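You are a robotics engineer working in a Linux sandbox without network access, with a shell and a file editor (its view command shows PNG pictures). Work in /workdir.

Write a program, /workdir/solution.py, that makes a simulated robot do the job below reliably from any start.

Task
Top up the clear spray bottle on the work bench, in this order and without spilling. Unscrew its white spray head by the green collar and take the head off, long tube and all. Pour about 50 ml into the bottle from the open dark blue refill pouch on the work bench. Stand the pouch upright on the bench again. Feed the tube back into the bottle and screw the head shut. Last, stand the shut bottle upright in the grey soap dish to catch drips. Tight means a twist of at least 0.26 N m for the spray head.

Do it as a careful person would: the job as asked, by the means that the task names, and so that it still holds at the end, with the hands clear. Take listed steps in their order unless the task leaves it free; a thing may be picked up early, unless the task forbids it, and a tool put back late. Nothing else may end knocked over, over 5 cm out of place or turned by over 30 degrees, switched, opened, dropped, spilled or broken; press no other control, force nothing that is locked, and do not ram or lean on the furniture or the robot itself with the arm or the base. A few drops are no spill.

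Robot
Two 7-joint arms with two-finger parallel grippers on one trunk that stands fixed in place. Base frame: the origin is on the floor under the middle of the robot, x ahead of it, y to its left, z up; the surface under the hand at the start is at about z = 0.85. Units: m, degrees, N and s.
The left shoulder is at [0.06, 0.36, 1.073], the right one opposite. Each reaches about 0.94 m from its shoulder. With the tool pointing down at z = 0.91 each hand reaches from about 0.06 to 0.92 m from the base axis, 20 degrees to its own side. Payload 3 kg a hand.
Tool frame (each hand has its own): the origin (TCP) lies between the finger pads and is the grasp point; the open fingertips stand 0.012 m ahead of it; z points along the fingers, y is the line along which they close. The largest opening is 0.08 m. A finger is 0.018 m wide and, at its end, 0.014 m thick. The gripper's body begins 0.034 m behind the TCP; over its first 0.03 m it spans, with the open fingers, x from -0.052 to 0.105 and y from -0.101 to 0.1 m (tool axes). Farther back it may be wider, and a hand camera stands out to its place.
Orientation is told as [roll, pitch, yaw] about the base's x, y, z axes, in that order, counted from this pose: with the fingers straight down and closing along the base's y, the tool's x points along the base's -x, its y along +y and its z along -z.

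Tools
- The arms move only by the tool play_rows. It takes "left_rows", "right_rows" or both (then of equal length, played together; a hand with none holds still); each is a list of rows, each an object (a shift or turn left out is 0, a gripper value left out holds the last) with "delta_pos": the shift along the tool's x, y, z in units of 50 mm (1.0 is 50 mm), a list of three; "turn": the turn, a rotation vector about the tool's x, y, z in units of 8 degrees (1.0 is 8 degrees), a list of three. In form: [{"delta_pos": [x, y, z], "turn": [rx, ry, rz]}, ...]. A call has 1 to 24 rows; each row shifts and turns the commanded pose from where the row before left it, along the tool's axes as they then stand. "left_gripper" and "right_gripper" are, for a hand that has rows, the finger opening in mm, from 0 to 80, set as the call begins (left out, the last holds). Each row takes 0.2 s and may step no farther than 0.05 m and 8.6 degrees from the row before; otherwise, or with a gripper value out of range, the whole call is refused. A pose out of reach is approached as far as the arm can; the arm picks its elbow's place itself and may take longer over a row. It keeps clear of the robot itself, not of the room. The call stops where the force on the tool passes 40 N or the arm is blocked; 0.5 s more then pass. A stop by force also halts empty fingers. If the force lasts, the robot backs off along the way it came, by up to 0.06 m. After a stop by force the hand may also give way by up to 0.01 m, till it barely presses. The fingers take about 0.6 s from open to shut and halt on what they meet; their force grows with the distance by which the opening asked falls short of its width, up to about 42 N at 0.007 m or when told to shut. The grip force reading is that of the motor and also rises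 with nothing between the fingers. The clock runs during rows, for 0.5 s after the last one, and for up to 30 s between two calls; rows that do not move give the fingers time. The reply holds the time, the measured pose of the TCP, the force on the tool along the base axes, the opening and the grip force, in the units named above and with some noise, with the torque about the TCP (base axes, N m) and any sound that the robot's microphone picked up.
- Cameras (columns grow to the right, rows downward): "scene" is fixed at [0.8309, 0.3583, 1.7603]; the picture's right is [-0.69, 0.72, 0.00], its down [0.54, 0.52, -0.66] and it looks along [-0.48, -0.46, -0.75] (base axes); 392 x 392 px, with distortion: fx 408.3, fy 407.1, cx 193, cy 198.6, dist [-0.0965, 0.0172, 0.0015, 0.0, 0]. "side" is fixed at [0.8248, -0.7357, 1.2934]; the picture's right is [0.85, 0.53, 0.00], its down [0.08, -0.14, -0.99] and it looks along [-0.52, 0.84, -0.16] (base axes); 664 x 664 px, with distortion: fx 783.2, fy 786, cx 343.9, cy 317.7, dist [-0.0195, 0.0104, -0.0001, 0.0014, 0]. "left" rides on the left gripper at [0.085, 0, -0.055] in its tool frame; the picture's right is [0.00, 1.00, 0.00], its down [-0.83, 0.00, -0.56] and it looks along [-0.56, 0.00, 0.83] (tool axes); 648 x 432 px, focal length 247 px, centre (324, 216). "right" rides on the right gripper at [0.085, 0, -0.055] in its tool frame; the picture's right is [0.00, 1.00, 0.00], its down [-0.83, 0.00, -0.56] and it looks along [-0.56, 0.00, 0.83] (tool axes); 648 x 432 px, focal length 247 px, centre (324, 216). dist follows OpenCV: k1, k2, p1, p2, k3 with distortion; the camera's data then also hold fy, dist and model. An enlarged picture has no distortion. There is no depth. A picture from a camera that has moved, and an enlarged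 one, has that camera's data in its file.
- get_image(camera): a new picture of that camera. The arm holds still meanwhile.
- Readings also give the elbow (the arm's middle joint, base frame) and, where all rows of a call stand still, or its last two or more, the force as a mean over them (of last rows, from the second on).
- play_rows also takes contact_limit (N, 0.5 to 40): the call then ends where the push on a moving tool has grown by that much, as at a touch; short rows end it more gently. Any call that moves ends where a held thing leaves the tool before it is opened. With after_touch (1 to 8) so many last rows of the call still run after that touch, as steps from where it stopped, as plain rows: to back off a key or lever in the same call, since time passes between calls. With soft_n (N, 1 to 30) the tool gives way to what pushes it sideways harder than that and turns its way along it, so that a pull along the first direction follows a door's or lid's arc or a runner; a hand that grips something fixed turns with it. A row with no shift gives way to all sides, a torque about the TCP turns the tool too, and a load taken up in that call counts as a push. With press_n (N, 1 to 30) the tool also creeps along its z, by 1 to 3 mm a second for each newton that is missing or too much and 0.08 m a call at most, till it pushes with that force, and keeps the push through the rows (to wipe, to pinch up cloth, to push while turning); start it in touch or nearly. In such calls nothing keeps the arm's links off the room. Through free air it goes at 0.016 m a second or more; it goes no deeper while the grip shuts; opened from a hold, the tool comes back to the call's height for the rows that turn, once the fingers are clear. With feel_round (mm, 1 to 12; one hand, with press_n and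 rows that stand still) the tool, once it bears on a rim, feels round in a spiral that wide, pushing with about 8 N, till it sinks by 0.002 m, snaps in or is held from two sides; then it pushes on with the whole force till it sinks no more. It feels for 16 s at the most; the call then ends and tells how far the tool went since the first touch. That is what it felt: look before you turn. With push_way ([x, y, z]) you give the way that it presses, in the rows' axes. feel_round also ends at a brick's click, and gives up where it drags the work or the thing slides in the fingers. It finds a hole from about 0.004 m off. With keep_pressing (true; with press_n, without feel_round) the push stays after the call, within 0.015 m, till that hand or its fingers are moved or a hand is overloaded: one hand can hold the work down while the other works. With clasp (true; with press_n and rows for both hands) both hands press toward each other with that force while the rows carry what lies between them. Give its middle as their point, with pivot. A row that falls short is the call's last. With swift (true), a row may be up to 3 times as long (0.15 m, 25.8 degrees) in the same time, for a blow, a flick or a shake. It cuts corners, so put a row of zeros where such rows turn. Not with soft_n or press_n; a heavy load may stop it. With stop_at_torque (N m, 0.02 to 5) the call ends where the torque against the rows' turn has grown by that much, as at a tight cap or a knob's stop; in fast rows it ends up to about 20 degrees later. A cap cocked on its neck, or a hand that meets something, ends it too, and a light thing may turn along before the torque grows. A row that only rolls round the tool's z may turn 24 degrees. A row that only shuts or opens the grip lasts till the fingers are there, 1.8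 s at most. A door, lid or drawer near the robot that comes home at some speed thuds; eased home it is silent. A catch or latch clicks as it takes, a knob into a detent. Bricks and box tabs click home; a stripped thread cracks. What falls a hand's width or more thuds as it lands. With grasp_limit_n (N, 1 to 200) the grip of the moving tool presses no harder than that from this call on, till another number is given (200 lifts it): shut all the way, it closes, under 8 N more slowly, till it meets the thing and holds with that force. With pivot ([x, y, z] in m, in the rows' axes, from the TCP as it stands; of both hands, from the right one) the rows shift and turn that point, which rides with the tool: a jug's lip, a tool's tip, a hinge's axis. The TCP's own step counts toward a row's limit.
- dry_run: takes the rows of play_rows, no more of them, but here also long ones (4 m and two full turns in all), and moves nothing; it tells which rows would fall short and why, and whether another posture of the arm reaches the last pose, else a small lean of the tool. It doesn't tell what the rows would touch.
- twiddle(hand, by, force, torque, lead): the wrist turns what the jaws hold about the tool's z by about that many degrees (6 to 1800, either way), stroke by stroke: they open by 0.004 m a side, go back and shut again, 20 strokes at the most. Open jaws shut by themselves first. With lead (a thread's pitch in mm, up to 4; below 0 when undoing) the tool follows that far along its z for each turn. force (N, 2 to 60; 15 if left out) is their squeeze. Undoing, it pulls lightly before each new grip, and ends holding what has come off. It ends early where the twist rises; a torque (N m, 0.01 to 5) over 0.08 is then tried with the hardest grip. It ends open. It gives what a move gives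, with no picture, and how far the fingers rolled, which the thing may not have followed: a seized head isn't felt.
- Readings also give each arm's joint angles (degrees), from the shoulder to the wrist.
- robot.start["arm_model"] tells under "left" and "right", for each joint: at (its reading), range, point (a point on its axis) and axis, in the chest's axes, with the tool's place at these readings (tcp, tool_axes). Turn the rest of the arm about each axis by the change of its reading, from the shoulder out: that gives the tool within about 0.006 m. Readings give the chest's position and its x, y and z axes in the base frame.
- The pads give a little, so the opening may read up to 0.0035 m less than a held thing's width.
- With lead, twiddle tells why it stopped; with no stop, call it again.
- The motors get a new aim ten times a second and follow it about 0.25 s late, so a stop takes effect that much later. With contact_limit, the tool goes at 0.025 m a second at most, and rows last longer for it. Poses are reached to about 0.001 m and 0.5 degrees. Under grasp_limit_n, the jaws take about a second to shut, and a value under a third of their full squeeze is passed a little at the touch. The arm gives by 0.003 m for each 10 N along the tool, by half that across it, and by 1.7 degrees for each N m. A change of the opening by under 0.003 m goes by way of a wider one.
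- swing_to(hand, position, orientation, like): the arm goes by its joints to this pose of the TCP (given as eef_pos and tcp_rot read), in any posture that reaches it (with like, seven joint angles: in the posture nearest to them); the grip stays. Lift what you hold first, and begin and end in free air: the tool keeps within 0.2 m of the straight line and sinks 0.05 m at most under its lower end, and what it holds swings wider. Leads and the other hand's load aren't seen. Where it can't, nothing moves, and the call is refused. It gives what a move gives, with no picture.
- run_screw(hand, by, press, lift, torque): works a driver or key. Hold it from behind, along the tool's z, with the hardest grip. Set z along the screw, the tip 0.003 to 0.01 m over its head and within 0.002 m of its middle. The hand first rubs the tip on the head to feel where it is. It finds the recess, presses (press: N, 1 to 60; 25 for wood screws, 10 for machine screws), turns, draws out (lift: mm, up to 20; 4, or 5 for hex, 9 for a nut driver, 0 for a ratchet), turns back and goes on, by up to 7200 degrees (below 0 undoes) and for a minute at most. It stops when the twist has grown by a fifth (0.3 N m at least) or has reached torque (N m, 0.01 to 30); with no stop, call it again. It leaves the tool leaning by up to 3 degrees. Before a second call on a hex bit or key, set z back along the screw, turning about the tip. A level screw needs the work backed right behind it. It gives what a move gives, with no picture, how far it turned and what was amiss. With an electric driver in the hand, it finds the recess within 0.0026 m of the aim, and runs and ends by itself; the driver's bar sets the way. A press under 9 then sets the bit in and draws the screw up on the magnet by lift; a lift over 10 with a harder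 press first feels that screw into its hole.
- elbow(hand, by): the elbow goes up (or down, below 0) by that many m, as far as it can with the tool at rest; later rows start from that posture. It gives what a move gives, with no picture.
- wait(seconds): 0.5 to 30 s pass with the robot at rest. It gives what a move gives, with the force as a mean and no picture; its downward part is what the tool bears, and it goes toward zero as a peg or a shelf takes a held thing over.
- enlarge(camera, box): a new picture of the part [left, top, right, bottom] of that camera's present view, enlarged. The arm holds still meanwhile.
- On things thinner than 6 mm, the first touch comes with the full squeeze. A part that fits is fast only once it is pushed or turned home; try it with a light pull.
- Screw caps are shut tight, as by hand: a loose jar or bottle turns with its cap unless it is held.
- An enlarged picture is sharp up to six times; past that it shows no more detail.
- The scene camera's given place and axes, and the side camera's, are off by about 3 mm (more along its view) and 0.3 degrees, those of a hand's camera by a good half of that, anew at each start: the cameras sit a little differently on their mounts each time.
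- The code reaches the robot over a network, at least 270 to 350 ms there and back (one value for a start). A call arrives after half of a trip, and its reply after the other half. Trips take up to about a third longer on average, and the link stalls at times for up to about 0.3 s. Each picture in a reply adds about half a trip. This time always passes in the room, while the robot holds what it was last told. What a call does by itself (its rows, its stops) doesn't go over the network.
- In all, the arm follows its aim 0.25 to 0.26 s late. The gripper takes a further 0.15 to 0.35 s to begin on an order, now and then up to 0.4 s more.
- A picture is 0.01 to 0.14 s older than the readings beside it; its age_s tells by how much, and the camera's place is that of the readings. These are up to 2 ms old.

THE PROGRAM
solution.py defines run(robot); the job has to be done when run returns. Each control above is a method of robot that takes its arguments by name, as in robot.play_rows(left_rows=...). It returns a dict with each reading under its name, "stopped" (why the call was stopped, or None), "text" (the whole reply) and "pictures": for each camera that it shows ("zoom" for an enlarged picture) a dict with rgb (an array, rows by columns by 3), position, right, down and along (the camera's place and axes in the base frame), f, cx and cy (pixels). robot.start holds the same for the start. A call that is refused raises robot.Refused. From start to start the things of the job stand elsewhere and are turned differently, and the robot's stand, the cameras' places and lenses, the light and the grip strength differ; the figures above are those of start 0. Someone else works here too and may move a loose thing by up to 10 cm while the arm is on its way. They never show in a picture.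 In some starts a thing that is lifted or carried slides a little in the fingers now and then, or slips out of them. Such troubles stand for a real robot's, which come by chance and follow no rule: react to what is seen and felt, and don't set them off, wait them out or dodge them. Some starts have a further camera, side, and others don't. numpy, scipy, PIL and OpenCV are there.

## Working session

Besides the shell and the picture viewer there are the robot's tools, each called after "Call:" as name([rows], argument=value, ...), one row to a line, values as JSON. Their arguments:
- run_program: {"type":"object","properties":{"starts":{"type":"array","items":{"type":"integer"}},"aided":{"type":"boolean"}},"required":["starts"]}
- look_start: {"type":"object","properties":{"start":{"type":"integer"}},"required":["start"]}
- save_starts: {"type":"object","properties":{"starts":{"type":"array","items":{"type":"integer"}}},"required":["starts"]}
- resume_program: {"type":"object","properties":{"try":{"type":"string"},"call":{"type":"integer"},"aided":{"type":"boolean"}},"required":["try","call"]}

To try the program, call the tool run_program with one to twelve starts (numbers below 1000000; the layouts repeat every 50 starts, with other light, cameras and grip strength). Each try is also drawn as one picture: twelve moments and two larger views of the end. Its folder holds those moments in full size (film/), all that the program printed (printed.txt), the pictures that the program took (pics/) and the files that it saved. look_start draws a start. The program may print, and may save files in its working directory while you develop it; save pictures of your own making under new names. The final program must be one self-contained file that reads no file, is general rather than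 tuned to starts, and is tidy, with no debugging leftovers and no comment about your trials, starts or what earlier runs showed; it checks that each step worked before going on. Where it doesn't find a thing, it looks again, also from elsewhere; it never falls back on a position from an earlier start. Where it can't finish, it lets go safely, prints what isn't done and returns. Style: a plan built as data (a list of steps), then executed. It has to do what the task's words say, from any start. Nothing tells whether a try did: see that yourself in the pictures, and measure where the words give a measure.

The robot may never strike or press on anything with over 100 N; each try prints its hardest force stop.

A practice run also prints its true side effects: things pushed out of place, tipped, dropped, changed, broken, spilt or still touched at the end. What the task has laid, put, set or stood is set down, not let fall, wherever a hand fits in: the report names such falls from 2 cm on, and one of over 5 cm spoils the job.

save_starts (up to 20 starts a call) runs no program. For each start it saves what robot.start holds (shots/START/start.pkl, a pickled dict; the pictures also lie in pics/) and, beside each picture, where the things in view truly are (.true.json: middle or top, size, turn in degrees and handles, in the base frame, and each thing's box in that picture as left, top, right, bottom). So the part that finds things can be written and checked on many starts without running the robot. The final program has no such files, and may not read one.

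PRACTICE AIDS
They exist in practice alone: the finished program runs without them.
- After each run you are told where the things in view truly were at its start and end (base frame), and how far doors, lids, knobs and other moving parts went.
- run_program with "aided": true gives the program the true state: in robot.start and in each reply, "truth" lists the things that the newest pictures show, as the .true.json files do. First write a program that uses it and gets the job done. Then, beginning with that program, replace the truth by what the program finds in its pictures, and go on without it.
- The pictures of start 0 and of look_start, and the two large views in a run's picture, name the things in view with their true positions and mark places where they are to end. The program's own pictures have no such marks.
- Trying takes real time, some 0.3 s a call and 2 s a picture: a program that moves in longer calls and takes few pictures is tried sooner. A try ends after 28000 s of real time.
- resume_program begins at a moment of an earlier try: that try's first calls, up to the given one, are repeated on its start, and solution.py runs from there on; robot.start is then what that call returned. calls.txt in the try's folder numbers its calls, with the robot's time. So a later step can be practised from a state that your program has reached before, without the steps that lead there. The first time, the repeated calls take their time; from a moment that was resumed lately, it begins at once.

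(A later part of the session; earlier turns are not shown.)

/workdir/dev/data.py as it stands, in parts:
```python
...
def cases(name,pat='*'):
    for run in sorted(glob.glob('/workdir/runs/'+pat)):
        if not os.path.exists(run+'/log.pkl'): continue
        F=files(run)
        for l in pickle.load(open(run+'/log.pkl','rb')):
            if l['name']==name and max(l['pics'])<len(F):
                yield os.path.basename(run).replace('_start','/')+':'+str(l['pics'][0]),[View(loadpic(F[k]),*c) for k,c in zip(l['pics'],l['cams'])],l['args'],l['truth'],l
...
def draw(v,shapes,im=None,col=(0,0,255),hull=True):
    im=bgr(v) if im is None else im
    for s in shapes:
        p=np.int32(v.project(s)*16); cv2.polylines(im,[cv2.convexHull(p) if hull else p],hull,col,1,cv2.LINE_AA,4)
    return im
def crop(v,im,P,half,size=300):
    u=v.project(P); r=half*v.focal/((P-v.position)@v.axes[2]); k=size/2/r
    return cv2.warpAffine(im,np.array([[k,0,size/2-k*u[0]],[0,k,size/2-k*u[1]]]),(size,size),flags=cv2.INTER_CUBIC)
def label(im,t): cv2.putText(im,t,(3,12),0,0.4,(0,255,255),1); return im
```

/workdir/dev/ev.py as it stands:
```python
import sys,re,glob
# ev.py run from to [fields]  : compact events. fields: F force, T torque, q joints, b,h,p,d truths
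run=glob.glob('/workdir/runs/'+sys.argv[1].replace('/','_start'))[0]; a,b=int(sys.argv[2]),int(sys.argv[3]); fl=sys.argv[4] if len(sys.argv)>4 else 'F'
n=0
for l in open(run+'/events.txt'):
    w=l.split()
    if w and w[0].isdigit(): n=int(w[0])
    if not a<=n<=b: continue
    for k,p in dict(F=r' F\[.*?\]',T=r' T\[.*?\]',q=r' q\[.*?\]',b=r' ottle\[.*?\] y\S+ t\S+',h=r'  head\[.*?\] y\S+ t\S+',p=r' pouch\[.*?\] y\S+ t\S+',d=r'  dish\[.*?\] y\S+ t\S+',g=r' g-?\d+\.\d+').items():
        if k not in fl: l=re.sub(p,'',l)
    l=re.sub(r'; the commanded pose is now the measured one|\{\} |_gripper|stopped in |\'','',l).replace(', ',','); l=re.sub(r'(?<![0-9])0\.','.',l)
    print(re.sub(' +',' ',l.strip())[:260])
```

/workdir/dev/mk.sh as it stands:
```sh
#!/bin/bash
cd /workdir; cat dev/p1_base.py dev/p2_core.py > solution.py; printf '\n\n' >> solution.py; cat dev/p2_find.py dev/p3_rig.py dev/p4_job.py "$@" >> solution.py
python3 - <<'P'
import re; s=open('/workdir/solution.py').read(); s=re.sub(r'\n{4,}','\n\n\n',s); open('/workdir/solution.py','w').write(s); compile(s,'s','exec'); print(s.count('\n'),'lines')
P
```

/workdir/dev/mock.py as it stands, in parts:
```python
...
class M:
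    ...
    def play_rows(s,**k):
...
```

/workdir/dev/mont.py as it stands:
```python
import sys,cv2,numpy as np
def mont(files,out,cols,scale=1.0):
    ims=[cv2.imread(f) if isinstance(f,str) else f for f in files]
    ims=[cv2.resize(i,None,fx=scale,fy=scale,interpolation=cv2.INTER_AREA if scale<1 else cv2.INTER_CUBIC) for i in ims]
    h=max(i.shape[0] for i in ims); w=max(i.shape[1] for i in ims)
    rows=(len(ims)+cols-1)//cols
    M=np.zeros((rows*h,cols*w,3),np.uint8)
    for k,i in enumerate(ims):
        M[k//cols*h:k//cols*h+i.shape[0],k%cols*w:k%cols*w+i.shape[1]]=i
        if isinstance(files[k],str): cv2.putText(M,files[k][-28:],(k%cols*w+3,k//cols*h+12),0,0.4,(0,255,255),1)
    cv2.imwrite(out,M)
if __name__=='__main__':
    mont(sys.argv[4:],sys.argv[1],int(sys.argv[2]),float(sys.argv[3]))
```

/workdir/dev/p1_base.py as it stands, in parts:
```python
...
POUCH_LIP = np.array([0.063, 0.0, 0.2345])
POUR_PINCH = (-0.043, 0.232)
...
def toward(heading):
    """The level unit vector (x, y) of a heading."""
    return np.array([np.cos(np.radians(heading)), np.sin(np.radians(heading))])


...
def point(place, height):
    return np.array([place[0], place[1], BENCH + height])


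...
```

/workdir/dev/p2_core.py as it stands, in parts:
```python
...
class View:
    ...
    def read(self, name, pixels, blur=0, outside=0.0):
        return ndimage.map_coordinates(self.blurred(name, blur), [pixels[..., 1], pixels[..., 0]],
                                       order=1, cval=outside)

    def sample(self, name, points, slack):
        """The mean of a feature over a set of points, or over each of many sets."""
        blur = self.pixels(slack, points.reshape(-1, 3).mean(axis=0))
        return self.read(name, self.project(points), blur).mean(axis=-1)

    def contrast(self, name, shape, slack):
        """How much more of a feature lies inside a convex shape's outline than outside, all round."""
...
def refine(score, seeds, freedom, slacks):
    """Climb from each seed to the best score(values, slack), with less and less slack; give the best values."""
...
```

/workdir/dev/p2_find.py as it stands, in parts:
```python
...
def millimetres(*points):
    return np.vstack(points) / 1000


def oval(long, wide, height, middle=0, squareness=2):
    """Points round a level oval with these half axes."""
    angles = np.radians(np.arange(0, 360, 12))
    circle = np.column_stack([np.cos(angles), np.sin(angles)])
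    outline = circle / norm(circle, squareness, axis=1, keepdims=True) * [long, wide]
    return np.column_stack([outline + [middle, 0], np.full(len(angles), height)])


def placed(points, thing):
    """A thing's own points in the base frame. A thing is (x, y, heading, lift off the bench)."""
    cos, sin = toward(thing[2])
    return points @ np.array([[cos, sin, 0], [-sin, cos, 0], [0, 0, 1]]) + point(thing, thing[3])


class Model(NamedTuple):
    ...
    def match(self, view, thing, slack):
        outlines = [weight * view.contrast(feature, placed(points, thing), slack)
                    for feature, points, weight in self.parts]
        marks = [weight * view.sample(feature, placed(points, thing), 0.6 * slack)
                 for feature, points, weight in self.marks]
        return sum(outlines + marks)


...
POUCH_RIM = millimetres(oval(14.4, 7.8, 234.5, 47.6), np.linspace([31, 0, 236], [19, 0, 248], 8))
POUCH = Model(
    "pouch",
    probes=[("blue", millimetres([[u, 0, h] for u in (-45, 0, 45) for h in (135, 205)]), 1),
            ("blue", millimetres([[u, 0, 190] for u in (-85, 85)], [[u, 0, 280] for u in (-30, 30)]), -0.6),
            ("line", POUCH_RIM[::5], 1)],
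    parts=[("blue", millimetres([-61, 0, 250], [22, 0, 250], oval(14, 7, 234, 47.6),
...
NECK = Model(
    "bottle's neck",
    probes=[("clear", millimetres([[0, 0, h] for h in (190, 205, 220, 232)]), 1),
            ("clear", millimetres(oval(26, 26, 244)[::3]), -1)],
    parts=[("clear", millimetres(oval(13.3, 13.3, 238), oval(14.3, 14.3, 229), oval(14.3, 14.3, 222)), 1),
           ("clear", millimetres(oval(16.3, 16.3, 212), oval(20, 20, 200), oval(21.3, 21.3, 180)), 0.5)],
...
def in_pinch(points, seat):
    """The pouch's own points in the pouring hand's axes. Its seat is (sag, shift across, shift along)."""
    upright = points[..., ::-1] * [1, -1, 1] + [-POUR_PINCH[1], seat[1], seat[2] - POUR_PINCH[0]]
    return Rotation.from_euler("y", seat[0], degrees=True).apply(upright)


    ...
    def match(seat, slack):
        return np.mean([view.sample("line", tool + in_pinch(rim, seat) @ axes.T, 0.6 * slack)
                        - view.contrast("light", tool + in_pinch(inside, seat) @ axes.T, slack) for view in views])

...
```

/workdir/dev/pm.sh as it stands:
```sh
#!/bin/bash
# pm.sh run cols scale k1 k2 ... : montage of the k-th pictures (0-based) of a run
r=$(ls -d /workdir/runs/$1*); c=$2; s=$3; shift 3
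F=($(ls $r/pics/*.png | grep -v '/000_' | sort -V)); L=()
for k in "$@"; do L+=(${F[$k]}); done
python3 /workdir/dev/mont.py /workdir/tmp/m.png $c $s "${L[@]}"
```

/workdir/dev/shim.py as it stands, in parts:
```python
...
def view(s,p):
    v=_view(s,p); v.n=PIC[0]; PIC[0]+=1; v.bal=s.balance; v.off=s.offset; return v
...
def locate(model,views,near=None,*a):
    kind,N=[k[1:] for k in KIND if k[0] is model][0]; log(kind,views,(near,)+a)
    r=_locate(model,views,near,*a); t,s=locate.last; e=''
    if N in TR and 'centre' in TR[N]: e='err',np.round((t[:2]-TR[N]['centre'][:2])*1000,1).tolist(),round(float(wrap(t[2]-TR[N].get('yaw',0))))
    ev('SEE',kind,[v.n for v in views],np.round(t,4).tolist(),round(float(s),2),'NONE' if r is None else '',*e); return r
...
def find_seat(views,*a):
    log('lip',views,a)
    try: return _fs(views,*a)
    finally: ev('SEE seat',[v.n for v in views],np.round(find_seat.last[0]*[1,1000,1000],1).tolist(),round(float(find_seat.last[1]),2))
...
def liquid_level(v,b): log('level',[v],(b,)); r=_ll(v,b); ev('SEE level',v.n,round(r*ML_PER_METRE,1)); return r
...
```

View /workdir/tmp/m.png

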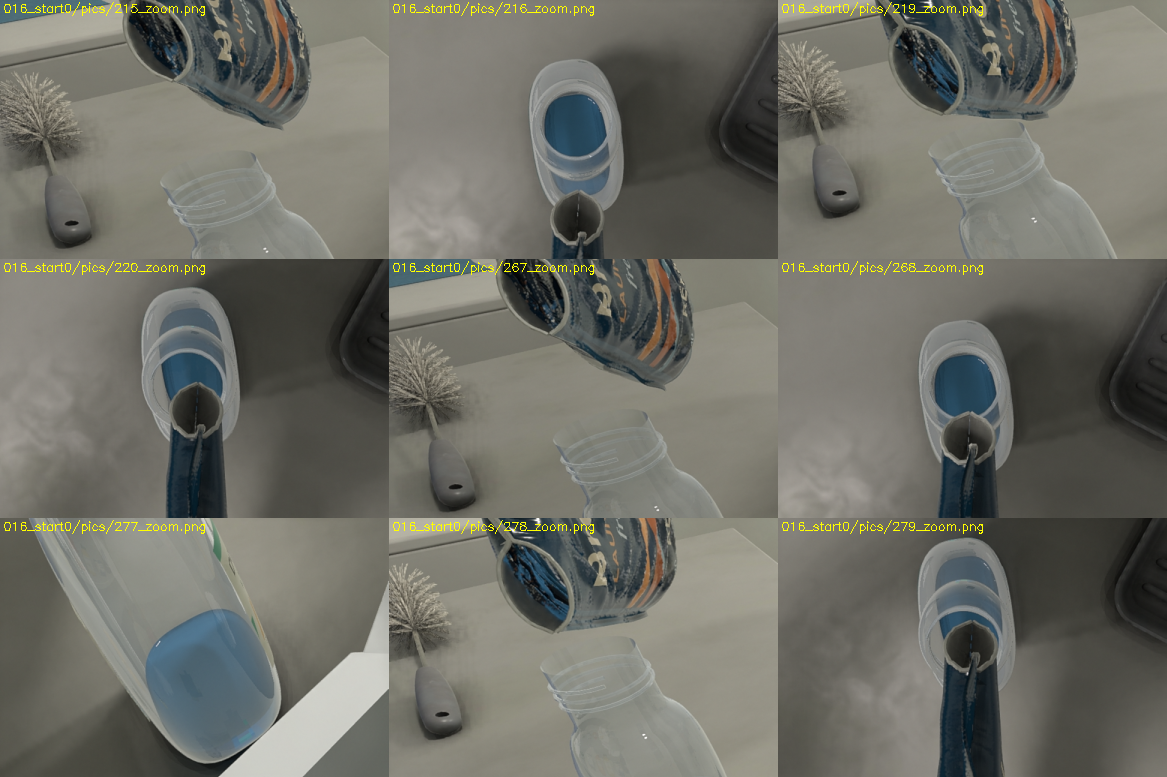

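```bash
cd /workdir; for s in 5 7 12; do echo start $s; python3 dev/ev.py 016/$s 120 212 p | awk '/== pour/{f=1} /== stand/{f=0} f' | grep -v "wait\|neck" | sed -E 's/^[0-9]+ [0-9.]+ R.* t([0-9]+)$/t\1/; s/SEE level [0-9]+/L/; s/SEE seat \[[0-9,]+\]/\nS/' | tr '\n' ' ' | sed 's/ S /\n/g'; echo; done
cat > tmp/t.py <<'E'
exec(open('/workdir/dev/data.py').read())
for n,V,a,T,l in cases('neck','016*'):
    if len(V)>1: continue
    near=a[0]; v=V[0]
    r=refine(lambda t,s:NECK.match(v,t,s),[near],NECK.freedom,(0.002,0.0007))
    print(n,round(NECK.match(v,near,0.002),2),np.round(1000*(r-near)[:2]),round(NECK.match(v,r,.0007),2),'off',round(max(NECK.match(v,near+np.r_[0.015*toward(h),0,0],0.002) for h in range(0,360,30)),2),end=' | ')
E
python3 tmp/t.py
```

```text
start 5
== pour L 60.8 t6 t27 t60 
[-1.1,.6,.2] 1.01 t72 
[-.7,.6,.6] 1.03 t73 L 60.8 
[-.4,.6,1.0] .91 t75 L 60.8 
[-.5,.7,1.0] .83 t77 L 62.1 
[-.3,.7,1.0] .81 t79 L 68.2 
[-.2,.7,1.1] .79 t80 L 77.1 
[.1,.6,1.0] .81 t81 L 87.7 
[.4,.5,1.0] .82 t82 L 98.6 
[.4,.6,1.2] .81 t82 L 109.1 t68 
start 7
== pour L 63.7 t7 t27 t60 
[-1.6,1.6,.2] .96 t72 
[.4,1.2,1.0] .75 t74 L 63.7 
[.9,1.2,1.0] .7 t77 L 64.6 
[.9,.9,1.0] .66 t78 L 68.5 
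[.9,.9,.9] .65 t80 L 76.2 
[1.4,1.0,.9] .64 t81 L 85.8 
[1.7,1.1,.9] .64 t82 L 97.3 
[2.0,1.0,.9] .66 t83 L 108.8 
[2.2,1.2,.5] .65 t83 L 107.2 
[2.4,1.1,.7] .68 t84 L 119.4 t71 
start 12
== pour L 62.7 t7 t27 t60 
[-.9,1.2,.8] 1.23 t73 
[-.5,.9,.9] 1.12 t73 L 63.4 
[-.5,1.0,.8] .99 t75 L 63.4 
[-.6,1.1,.6] .97 t77 L 65.3 
[-.1,1.2,.7] .97 t79 L 72.0 
[.1,1.2,.7] 1.01 t81 L 80.3 
[.3,1.2,.7] 1.01 t82 L 91.2 
[.5,1.3,.7] 1.01 t83 L 102.7 
[.6,1.1,.7] .99 t83 L 113.0 t69 
016/0:34 0.1 [-3.  0.] 0.33 off 0.06 | 016/0:36 0.03 [-3.  2.] 0.3 off 0.07 | 016/0:48 0.11 [-3. -0.] 0.31 off 0.07 | 016/0:50 0.15 [-3. -0.] 0.39 off 0.1 | 016/0:53 0.11 [-3. -0.] 0.37 off 0.1 | 016/0:56 0.11 [-3.  0.] 0.34 off 0.09 | 016/0:59 0.15 [-3. -0.] 0.39 off 0.07 | 016/0:62 0.13 [-3. -1.] 0.4 off 0.07 | 016/0:65 0.13 [-3. -0.] 0.37 off 0.08 | 016/0:68 0.13 [-3. -0.] 0.34 off 0.08 | 016/12:29 0.24 [1. 1.] 0.3 off 0.17 | 016/12:31 0.23 [1. 0.] 0.31 off 0.16 | 016/12:34 0.26 [1. 0.] 0.34 off 0.2 | 016/12:37 0.26 [1. 0.] 0.34 off 0.22 | 016/12:40 0.26 [1. 0.] 0.34 off 0.22 | 016/12:43 0.24 [1. 0.] 0.33 off 0.21 | 016/12:46 0.25 [ 1. -0.] 0.34 off 0.21 | 016/12:49 0.26 [ 1. -0.] 0.33 off 0.19 | 016/12:52 0.23 [1. 0.] 0.3 off 0.17 | 016/5:25 0.2 [1. 1.] 0.27 off 0.16 | 016/5:27 0.22 [1. 1.] 0.3 off 0.17 | 016/5:30 0.2 [1. 1.] 0.28 off 0.16 | 016/5:33 0.2 [1. 1.] 0.28 off 0.16 | 016/5:36 0.2 [1. 1.] 0.28 off 0.16 | 016/5:39 0.19 [1. 1.] 0.28 off 0.15 | 016/5:42 0.22 [1. 1.] 0.31 off 0.18 | 016/5:45 0.19 [1. 1.] 0.28 off 0.16 | 016/5:48 0.19 [1. 1.] 0.27 off 0.15 | 016/7:22 0.2 [ 2. -1.] 0.31 off 0.16 | 016/7:24 0.18 [ 2. -0.] 0.33 off 0.15 | 016/7:27 0.21 [ 2. -1.] 0.35 off 0.17 | 016/7:30 0.21 [ 2. -1.] 0.35 off 0.17 | 016/7:33 0.21 [ 2. -1.] 0.34 off 0.17 | 016/7:36 0.19 [ 2. -1.] 0.34 off 0.16 | 016/7:39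 0.19 [ 2. -0.] 0.33 off 0.16 | 016/7:42 0.21 [ 2. -1.] 0.35 off 0.17 | 016/7:45 0.2 [ 2. -0.] 0.34 off 0.16 | 016/7:48 0.2 [ 2. -0.] 0.34 off 0.16 | 
```

```bash
cd /workdir; cat > tmp/t.py <<'E'
exec(open('/workdir/dev/data.py').read())
out=[]
for n,V,a,T,l in cases('level',sys.argv[1]):
    v=V[0]; b=a[0]; h=liquid_level(v,b); far=np.sign((b[:2]-v.position[:2])@toward(b[2]))
    im=draw(v,[placed(np.array([[.036*far,y,z] for y,z in((-.01,0),(-.01,h),(.01,h),(.01,0))]),b)],hull=False)
    out.append(label(crop(v,im,point(b,0.03),0.05,380),n+' %.1f'%(h*3200)))
mont([out[int(k)] for k in sys.argv[2:]],'/workdir/tmp/m.png',4)
E
python3 tmp/t.py 016_start7 0 3 4 5 6 7 8 9
```

```text
(no output)
```

View /workdir/tmp/m.png

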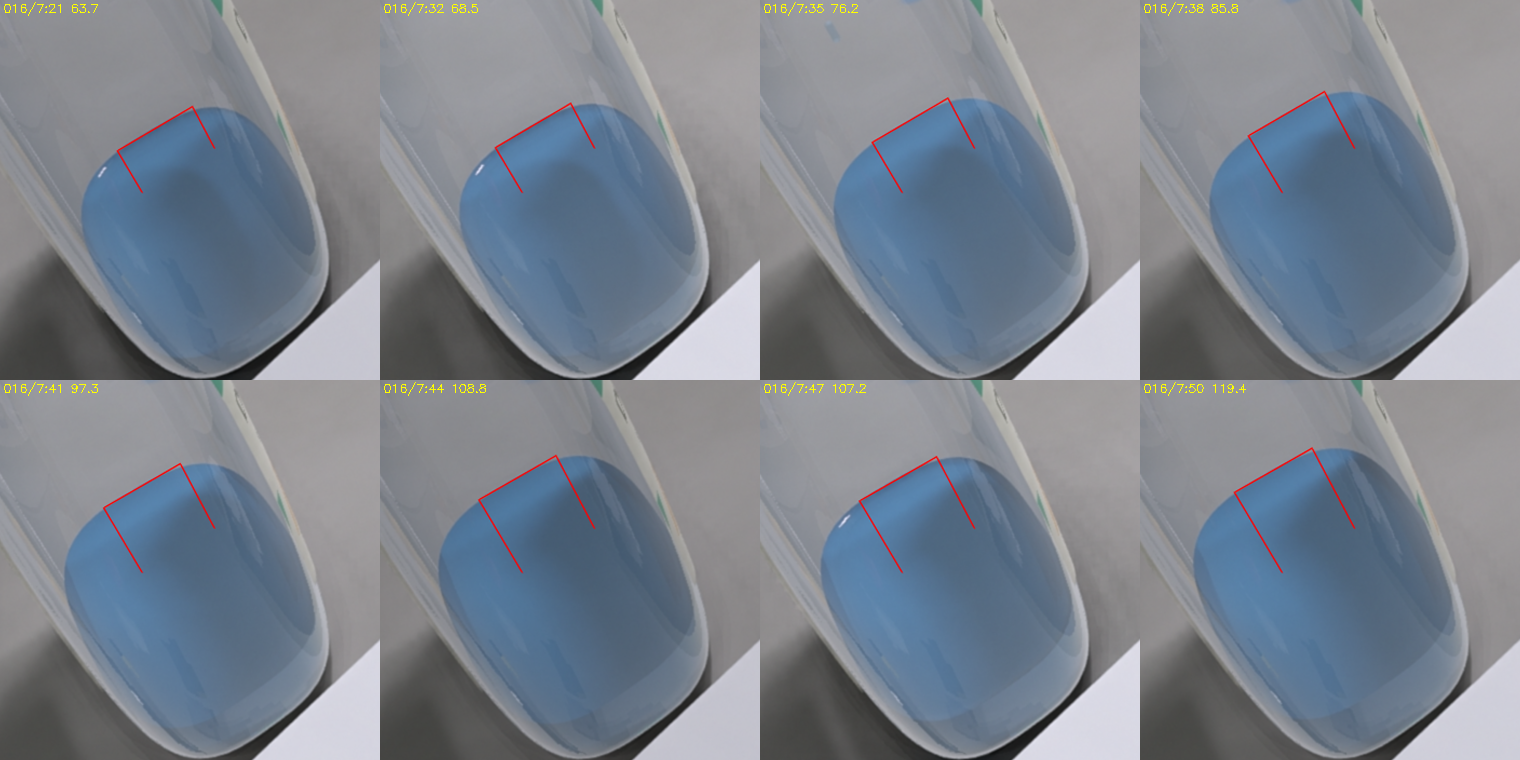

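```bash
cd /workdir; cat > tmp/seat.py <<'E'
exec(open('/workdir/dev/data.py').read())
def inp(points, seat):
    upright = points[..., ::-1] * [1, -1, 1] + [-POUR_PINCH[1], 0, -POUR_PINCH[0]] + seat[1:]
    return Rotation.from_euler("y", seat[0], degrees=True).apply(upright)
def trueseat(T,tool,axes):
    p=T['open refill pouch']; dip=np.degrees(np.arctan2(-axes[2,2],axes[:2,2]@toward(80))); sag=dip-p['tilt']
    c=Rotation.from_euler("y",-sag,degrees=True).apply(axes.T@(np.array(p['centre'])-tool))
    return np.r_[sag,c-inp(np.array([0,0,.1253]),np.zeros(4))]
E
cat > tmp/t.py <<'E'
exec(open('/workdir/tmp/seat.py').read())
out=[]
for n,V,a,T,l in cases('lip','016*'):
    tool,axes,near=a; s=trueseat(T,tool,axes)
    if n in('016/0:34','016/0:36','016/0:68','016/5:25','016/5:45','016/12:40'):
        print(n,s*[1,1000,1000,1000])
        v=V[0]; f=lambda P:tool+inp(P,s)@axes.T
        im=draw(v,[f(POUCH.parts[0][1])]); draw(v,[f(POUCH_RIM)],im,(0,255,0),False)
        draw(v,[f(millimetres([62,0,230],[62,0,0]))],im,(0,255,255),False)
        out.append(label(im,n))
mont(out,'/workdir/tmp/m.png',3,0.8)
E
cat dev/mont.py | head -12; python3 tmp/t.py
```

```text
import sys,cv2,numpy as np
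def mont(files,out,cols,scale=1.0):
    ims=[cv2.imread(f) if isinstance(f,str) else f for f in files]
    ims=[cv2.resize(i,None,fx=scale,fy=scale,interpolation=cv2.INTER_AREA if scale<1 else cv2.INTER_CUBIC) for i in ims]
    h=max(i.shape[0] for i in ims); w=max(i.shape[1] for i in ims)
    rows=(len(ims)+cols-1)//cols
    M=np.zeros((rows*h,cols*w,3),np.uint8)
    for k,i in enumerate(ims):
        M[k//cols*h:k//cols*h+i.shape[0],k%cols*w:k%cols*w+i.shape[1]]=i
        if isinstance(files[k],str): cv2.putText(M,files[k][-28:],(k%cols*w+3,k//cols*h+12),0,0.4,(0,255,255),1)
    cv2.imwrite(out,M)
if __name__=='__main__':
016/0:34 [ -0.1 -16.2   0.2  -3.1]
016/0:36 [ -0.  -14.8  -0.   -3. ]
016/0:68 [ 1.2 -0.5  0.4 -2.9]
016/12:40 [0.4 0.7 0.5 0.3]
016/5:25 [-0.   0.2  0.3  0.3]
016/5:45 [ 1.5 -0.1 -0.   0. ]
```

View /workdir/tmp/m.png

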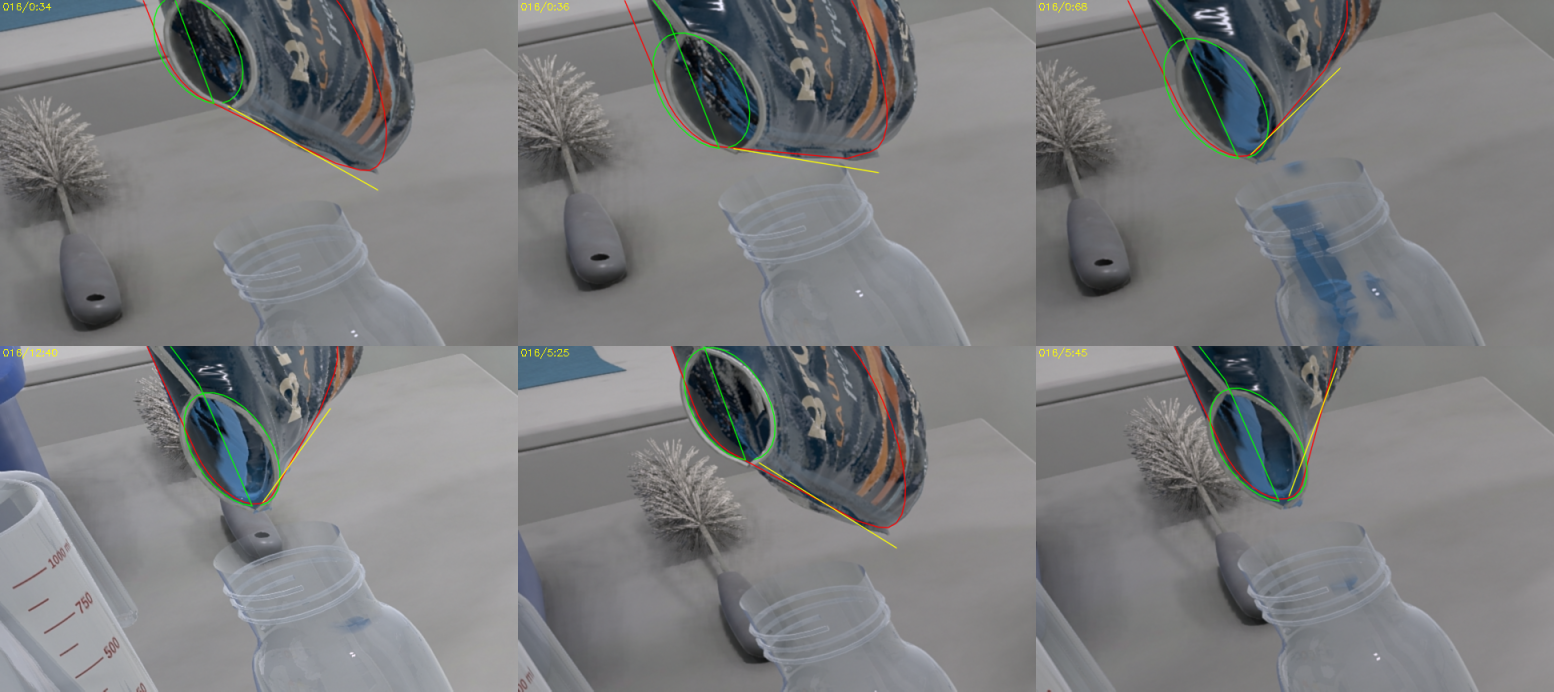

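```bash
cd /workdir; cat > tmp/t.py <<'E'
exec(open('/workdir/tmp/seat.py').read())
out=[]
for n,V,a,T,l in cases('lip','016*'):
    tool,axes,near=a; s=trueseat(T,tool,axes)
    if n in('016/0:48','016/0:50','016/0:68'):
        fit=find_seat(V,*a); print(n,s*[1,1000,1000,1000],fit*[1,1000,1000],[np.round(c[1]*1000,1) for c in l['cams']])
        for v in V:
            im=draw(v,[tool+inp(POUCH_RIM,s)@axes.T],None,(0,255,0),False)
            draw(v,[tool+in_pinch(POUCH_RIM,fit)@axes.T],im,(0,0,255),False)
            out.append(label(crop(v,im,tool+axes@in_pinch(POUCH_LIP-[.02,0,0],fit),0.035,380),n))
mont(out[::2]+out[1::2],'/workdir/tmp/m.png',3,1)
E
python3 tmp/t.py
```

```text
016/0:48 [ 0.1 -1.   0.8 -2.9] [-1.9  1.1  0.6] [array([1.3, 1.1, 1.5]), array([ 1.8, -0.8, -1. ])]
016/0:50 [-0.  -1.3 -0.4 -2.5] [-7.2 -0.4 -2.5] [array([1.3, 1.1, 1.5]), array([ 1.8, -0.8, -1. ])]
016/0:68 [ 1.2 -0.5  0.4 -2.9] [-6.6 -0.3 -1.7] [array([1.3, 1.1, 1.5]), array([ 1.8, -0.8, -1. ])]
```

View /workdir/tmp/m.png

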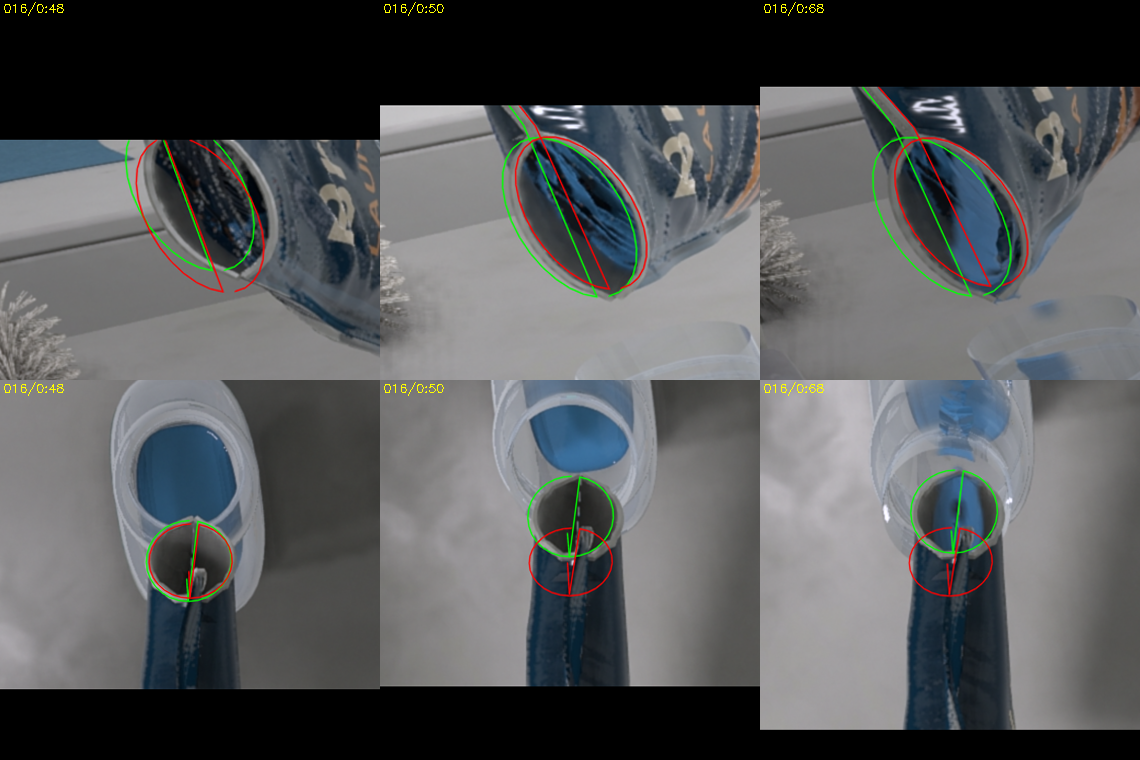

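```bash
cd /workdir; python3 dev/ev.py 016/12 29 39 bhF | cut -c1-220; cat > tmp/s.py <<'E'
def run(robot):
    robot.get_image(camera='left'); robot.get_image(camera='right')
    r=robot.play_rows(left_rows=[{'delta_pos':[0.6*k/12,0,0]} for k in (1,2,3,3,2,1)])
    print(r['left_eef_pos'],r['left_width'],r['left_grip_force'],r['left_torque'],[ (t['centre'],t['tilt']) for t in r['truth'] if t['name']=='spray bottle'] if isinstance(r.get('truth'),list) else r.get('truth'))
    robot.get_image(camera='left'); robot.get_image(camera='right')
E
cp tmp/s.py solution.py
```

```text
29 68.9 L [.3831,.1799,1.0791] F[.5,-.8,-.4] w.0802 | ottle[.368,.1,.969] y-90.0 t0 head[.368,.099,.999] y-90.0 t0
SEE collar [7] [.3692,.101,269.6721,.0] .47 err [1.2,2.0] 0
31 72.3 {left: 48} L [.3683,.1014,1.0788] F[.1,.1,.0] w.0482 | ottle[.368,.1,.969] y-90.0 t0 head[.368,.099,.999] y-90.0 t0
32 74.4 {left: 0,grasp_limit_n: 200} L [.3683,.1016,1.0789] F[.6,-.2,-.8] w.0325 | ottle[.368,.1,.969] y-90.0 t0 head[.368,.099,.999] y-90.0 t0
33 77.0 L [.369,.1015,1.1086] F[.6,.1,-1.6] w.0324 | ottle[.37,.105,.979] y-91.0 t5 head[.369,.102,1.009] y-91.0 t5
34 79.0 L [.4491,.0902,1.1086] F[.5,.1,-.9] w.0324 | ottle[.45,.094,.979] y-90.0 t5 head[.449,.091,1.009] y-90.0 t5
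35 81.3 {contact_limit: 2.5} L [.4496,.0894,1.1008] F[.9,1.1,.4] w.0324 STOP row 8 (left hand): the force on the tool changed by as much as was asked; the commanded pose now lies on the rows line,as far along as the tool
36 83.2 {left: 48,grasp_limit_n: 200} L [.4496,.0894,1.1008] F[-.7,.5,-.1] w.048 | ottle[.451,.094,.971] y-90.0 t4 head[.45,.091,1.001] y-90.0 t4
37 85.2 L [.4627,.1698,1.1009] F[-.6,.4,.3] w.048 | ottle[.452,.103,.969] y-90.0 t0 head[.452,.103,.999] y-90.0 t0
SEE collar [8] [.4528,.1043,270.81,.0] .39 err [.8,1.3] 1
39 90.7 {left: 80} L [.3605,.3815,1.4196] F[1.3,-.5,-.1] w.0798 | ottle[.452,.103,.969] y-90.0 t0 head[.452,.103,.999] y-90.0 t0
```

Call:
resume_program(try="016_start12", call=32, aided=true)

```text
start 12: the program ran to its end; ended at 79 s after 5 calls; force stops 0; side effects: spray bench/cap is still touched; picture: runs/019_start12/film.png
truly, at the start (base frame, m): spray bottle middle [0.368, 0.1, 0.969], turned -90.0 degrees; open refill pouch middle [0.41, -0.22, 0.975], turned -94.0 degrees; bench top top [0.585, -0.02, 0.85], turned -90.0 degrees; soap dish middle [0.437, -0.025, 0.862], turned -8.0 degrees; spray head middle [0.368, 0.099, 0.999], turned -90.0 degrees; spray nozzle middle [0.368, 0.052, 1.12], turned to 90.0 degrees (shut 0.0, open 90.0); trigger middle [0.368, 0.066, 1.088], turned to -0.0 degrees (shut 0.0, open 19.0); measuring jug middle [0.579, -0.27, 0.922], turned -120.0 degrees
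truly, at the end (base frame, m): spray bottle middle [0.369, 0.103, 0.975], turned -95.0 degrees; open refill pouch middle [0.39, -0.35, 0.975], turned 80.0 degrees; bench top top [0.585, -0.02, 0.85], turned -90.0 degrees; soap dish middle [0.437, -0.025, 0.862], turned -8.0 degrees; spray head middle [0.369, 0.099, 1.005], turned -95.0 degrees; trigger middle [0.364, 0.057, 1.089], turned to -0.0 degrees (shut 0.0, open 19.0); spray nozzle middle [0.363, 0.039, 1.119], turned to 90.0 degrees (shut 0.0, open 90.0); measuring jug middle [0.579, -0.27, 0.922], turned -120.0 degrees; scouring sponge middle [0.56, 0.35, 0.865]; vial cap middle [0.708, 0.05, 0.904], turned -90.0 degrees; oil vial middle [0.708, 0.05, 0.879], turned -90.0 degrees; funnel middle [0.688, 0.27, 0.912], turned -90.0 degrees; bottle brush middle [0.463, -0.6, 0.882], turned -88.0 degrees
truly, parts that move: spray nozzle turns from 0 (shut) to 90 (open) degrees: 90 at the start, 90 to 90 on the way, 90 at the end; trigger turns from 0 (shut) to 19 (open) degrees: -0 at the start, -0 to -0 on the way, -0 at the end
[0.3689, 0.1014, 1.1085] 0.0235 41.0 [0.02, -0.01, 0.01] [([0.369, 0.103, 0.975], 7)]
```

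```bash
cd /workdir; dev/mk.sh; dev/pm.sh 019_start12 2 1 0 1 2 3
```

```text
1248 lines
```

View /workdir/tmp/m.png

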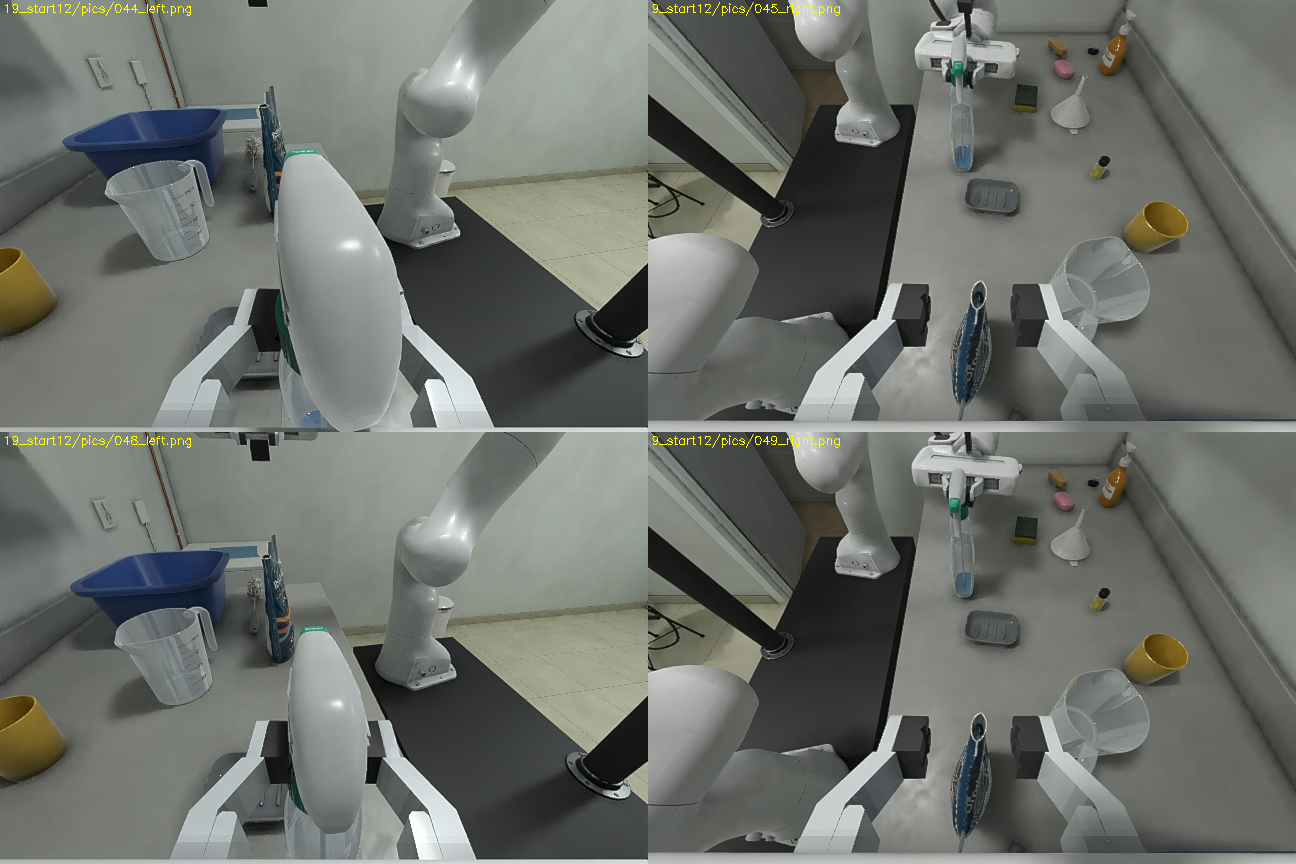

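```bash
cd /workdir; cat > tmp/t.py <<'E'
exec(open('/workdir/tmp/seat.py').read())
inside = millimetres(oval(13.8, 7, 234.5, 47.6, 1.7)); rim = millimetres(oval(14.7, 7.9, 234.5, 47.6, 1.7))
k=0
for n,V,a,T,l in cases('lip','016*'):
    k+=1
    if k%3!=1: continue
    tool,axes,near=a; s=trueseat(T,tool,axes); view=V[1]; near=np.zeros(3)
    def match(seat, slack): return view.sample("line", tool + in_pinch(rim, seat) @ axes.T, 0.6 * slack) - view.contrast("light", tool + in_pinch(inside, seat) @ axes.T, slack)
    print(n,s*[1,1000,1000,1000],end=' ')
    for fr in ((600,1,0),(600,1,1)):
        r=refine(lambda s,k:match(s,k)-abs(s[2])*15,[near+(g,0,0) for g in(-2,0,2)],fr,(0.002,0.0006)); e=axes@(in_pinch(POUCH_LIP,r)-inp(POUCH_LIP,s))
        print('|',r*[1,1000,1000],round(match(r,.0006),2),'err',1000*e,end=' ')
    print()
E
python3 tmp/t.py
cat > tmp/t2.py <<'E'
exec(open('/workdir/dev/data.py').read())
for M in NECK,NECK._replace(slacks=(.002,.0007)):
  E=[]
  for n,V,a,T,l in cases('neck','016*'):
    locate(M,V,*a); r,s=locate.last; E.append([len(V),1000*norm(r[:2]-T['spray bottle']['centre'][:2]),100*s])
  E=np.array(E)
  for k in(1,2): print(k,np.sort(E[E[:,0]==k,1])[-5:],E[E[:,0]==k,2].min())
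E
python3 tmp/t2.py
```

```text
016/0:34 [ -0.1 -16.2   0.2  -3.1] | [-12.7   1.4   0. ] 0.84 err [ 0.3 -5.6 -4.4] | [-12.7   1.4   0. ] 0.84 err [ 0.3 -5.6 -4.5] 
016/0:50 [-0.  -1.3 -0.4 -2.5] | [-2.1  0.9  0. ] 0.77 err [ 0.9 -1.9 -3.2] | [-0.2  0.9 -4.6] 0.99 err [1.3 0.  2.3] 
016/0:59 [ 1.1 -2.1 -0.2 -3.4] | [-1.5  0.8  0. ] 0.91 err [ 0.8 -1.5 -4.2] | [-0.1  0.9 -4.1] 1.14 err [ 1.1 -0.3  0.6] 
016/0:68 [ 1.2 -0.5  0.4 -2.9] | [-1.2  1.1  0. ] 0.7 err [ 0.1 -3.2 -3.8] | [ 1.6  1.2 -5.4] 0.87 err [0.8 0.4 2.6] 
016/12:34 [ 0.6 -0.7  0.5 -0.4] | [-0.5  0.3  0. ] 0.91 err [-0.4 -1.  -0.8] | [ 0.   0.2 -1.3] 0.95 err [-0.3 -0.5  0.8] 
016/12:43 [ 1.2 -0.4  0.  -0.8] | [0.2 0.7 0. ] 1.04 err [ 0.5 -1.3 -1.1] | [ 0.8  0.7 -1.5] 1.09 err [ 0.6 -0.5  0.7] 
016/12:52 [0.9 0.5 0.2 0.1] | [0.7 0.5 0. ] 1.03 err [ 0.1 -0.8 -0. ] | [ 1.5  0.5 -1.8] 1.08 err [0.3 0.3 2. ] 
016/5:30 [ 0.6 -0.  -0.1  0.1] | [-0.3 -0.4  0. ] 0.9 err [-0.5 -1.5 -0.4] | [ 0.  -0.4 -0.8] 0.91 err [-0.5 -1.2  0.5] 
016/5:39 [ 0.8 -0.5 -0.3  1.1] | [ 0.1 -0.4  0. ] 0.8 err [-0.3 -1.   0.8] | [ 1.  -0.4 -2.2] 0.87 err [-0.1  0.2  3.3] 
016/5:48 [ 1.8  0.1 -0.3 -0. ] | [ 0.6 -0.3  0. ] 0.86 err [-0.5 -2.3 -0.4] | [ 1.5 -0.4 -2.2] 0.93 err [-0.3 -0.8  2.1] 
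016/7:27 [0.3 0.9 0.3 0.4] | [ 0.5 -1.   0. ] 0.92 err [-1.4 -0.5  0.3] | [ 0.6 -1.  -0.3] 0.93 err [-1.4 -0.3  0.7] 
016/7:36 [ 0.6  1.4 -0.1  0.8] | [ 1.1 -0.8  0. ] 0.91 err [-0.8 -0.5  0.7] | [ 1.5 -0.8 -0.8] 0.93 err [-0.7 -0.   1.7] 
016/7:45 [1.6 0.3 0.2 0.3] | [ 1.5 -0.8  0. ] 0.97 err [-1.  -0.4  0.2] | [ 2.1 -0.8 -1.3] 1.01 err [-0.9  0.5  1.7] 
1 [ 1.5  1.5  1.5 17.6 25.8] 15.361124038696289
2 [0.8 0.9 1.  1.7 1.7] 17.42569351196289
1 [1.5 1.5 1.5 1.5 2.1] 26.74005889892578
2 [0.8 0.9 1.  1.7 1.7] 17.416460037231445
```

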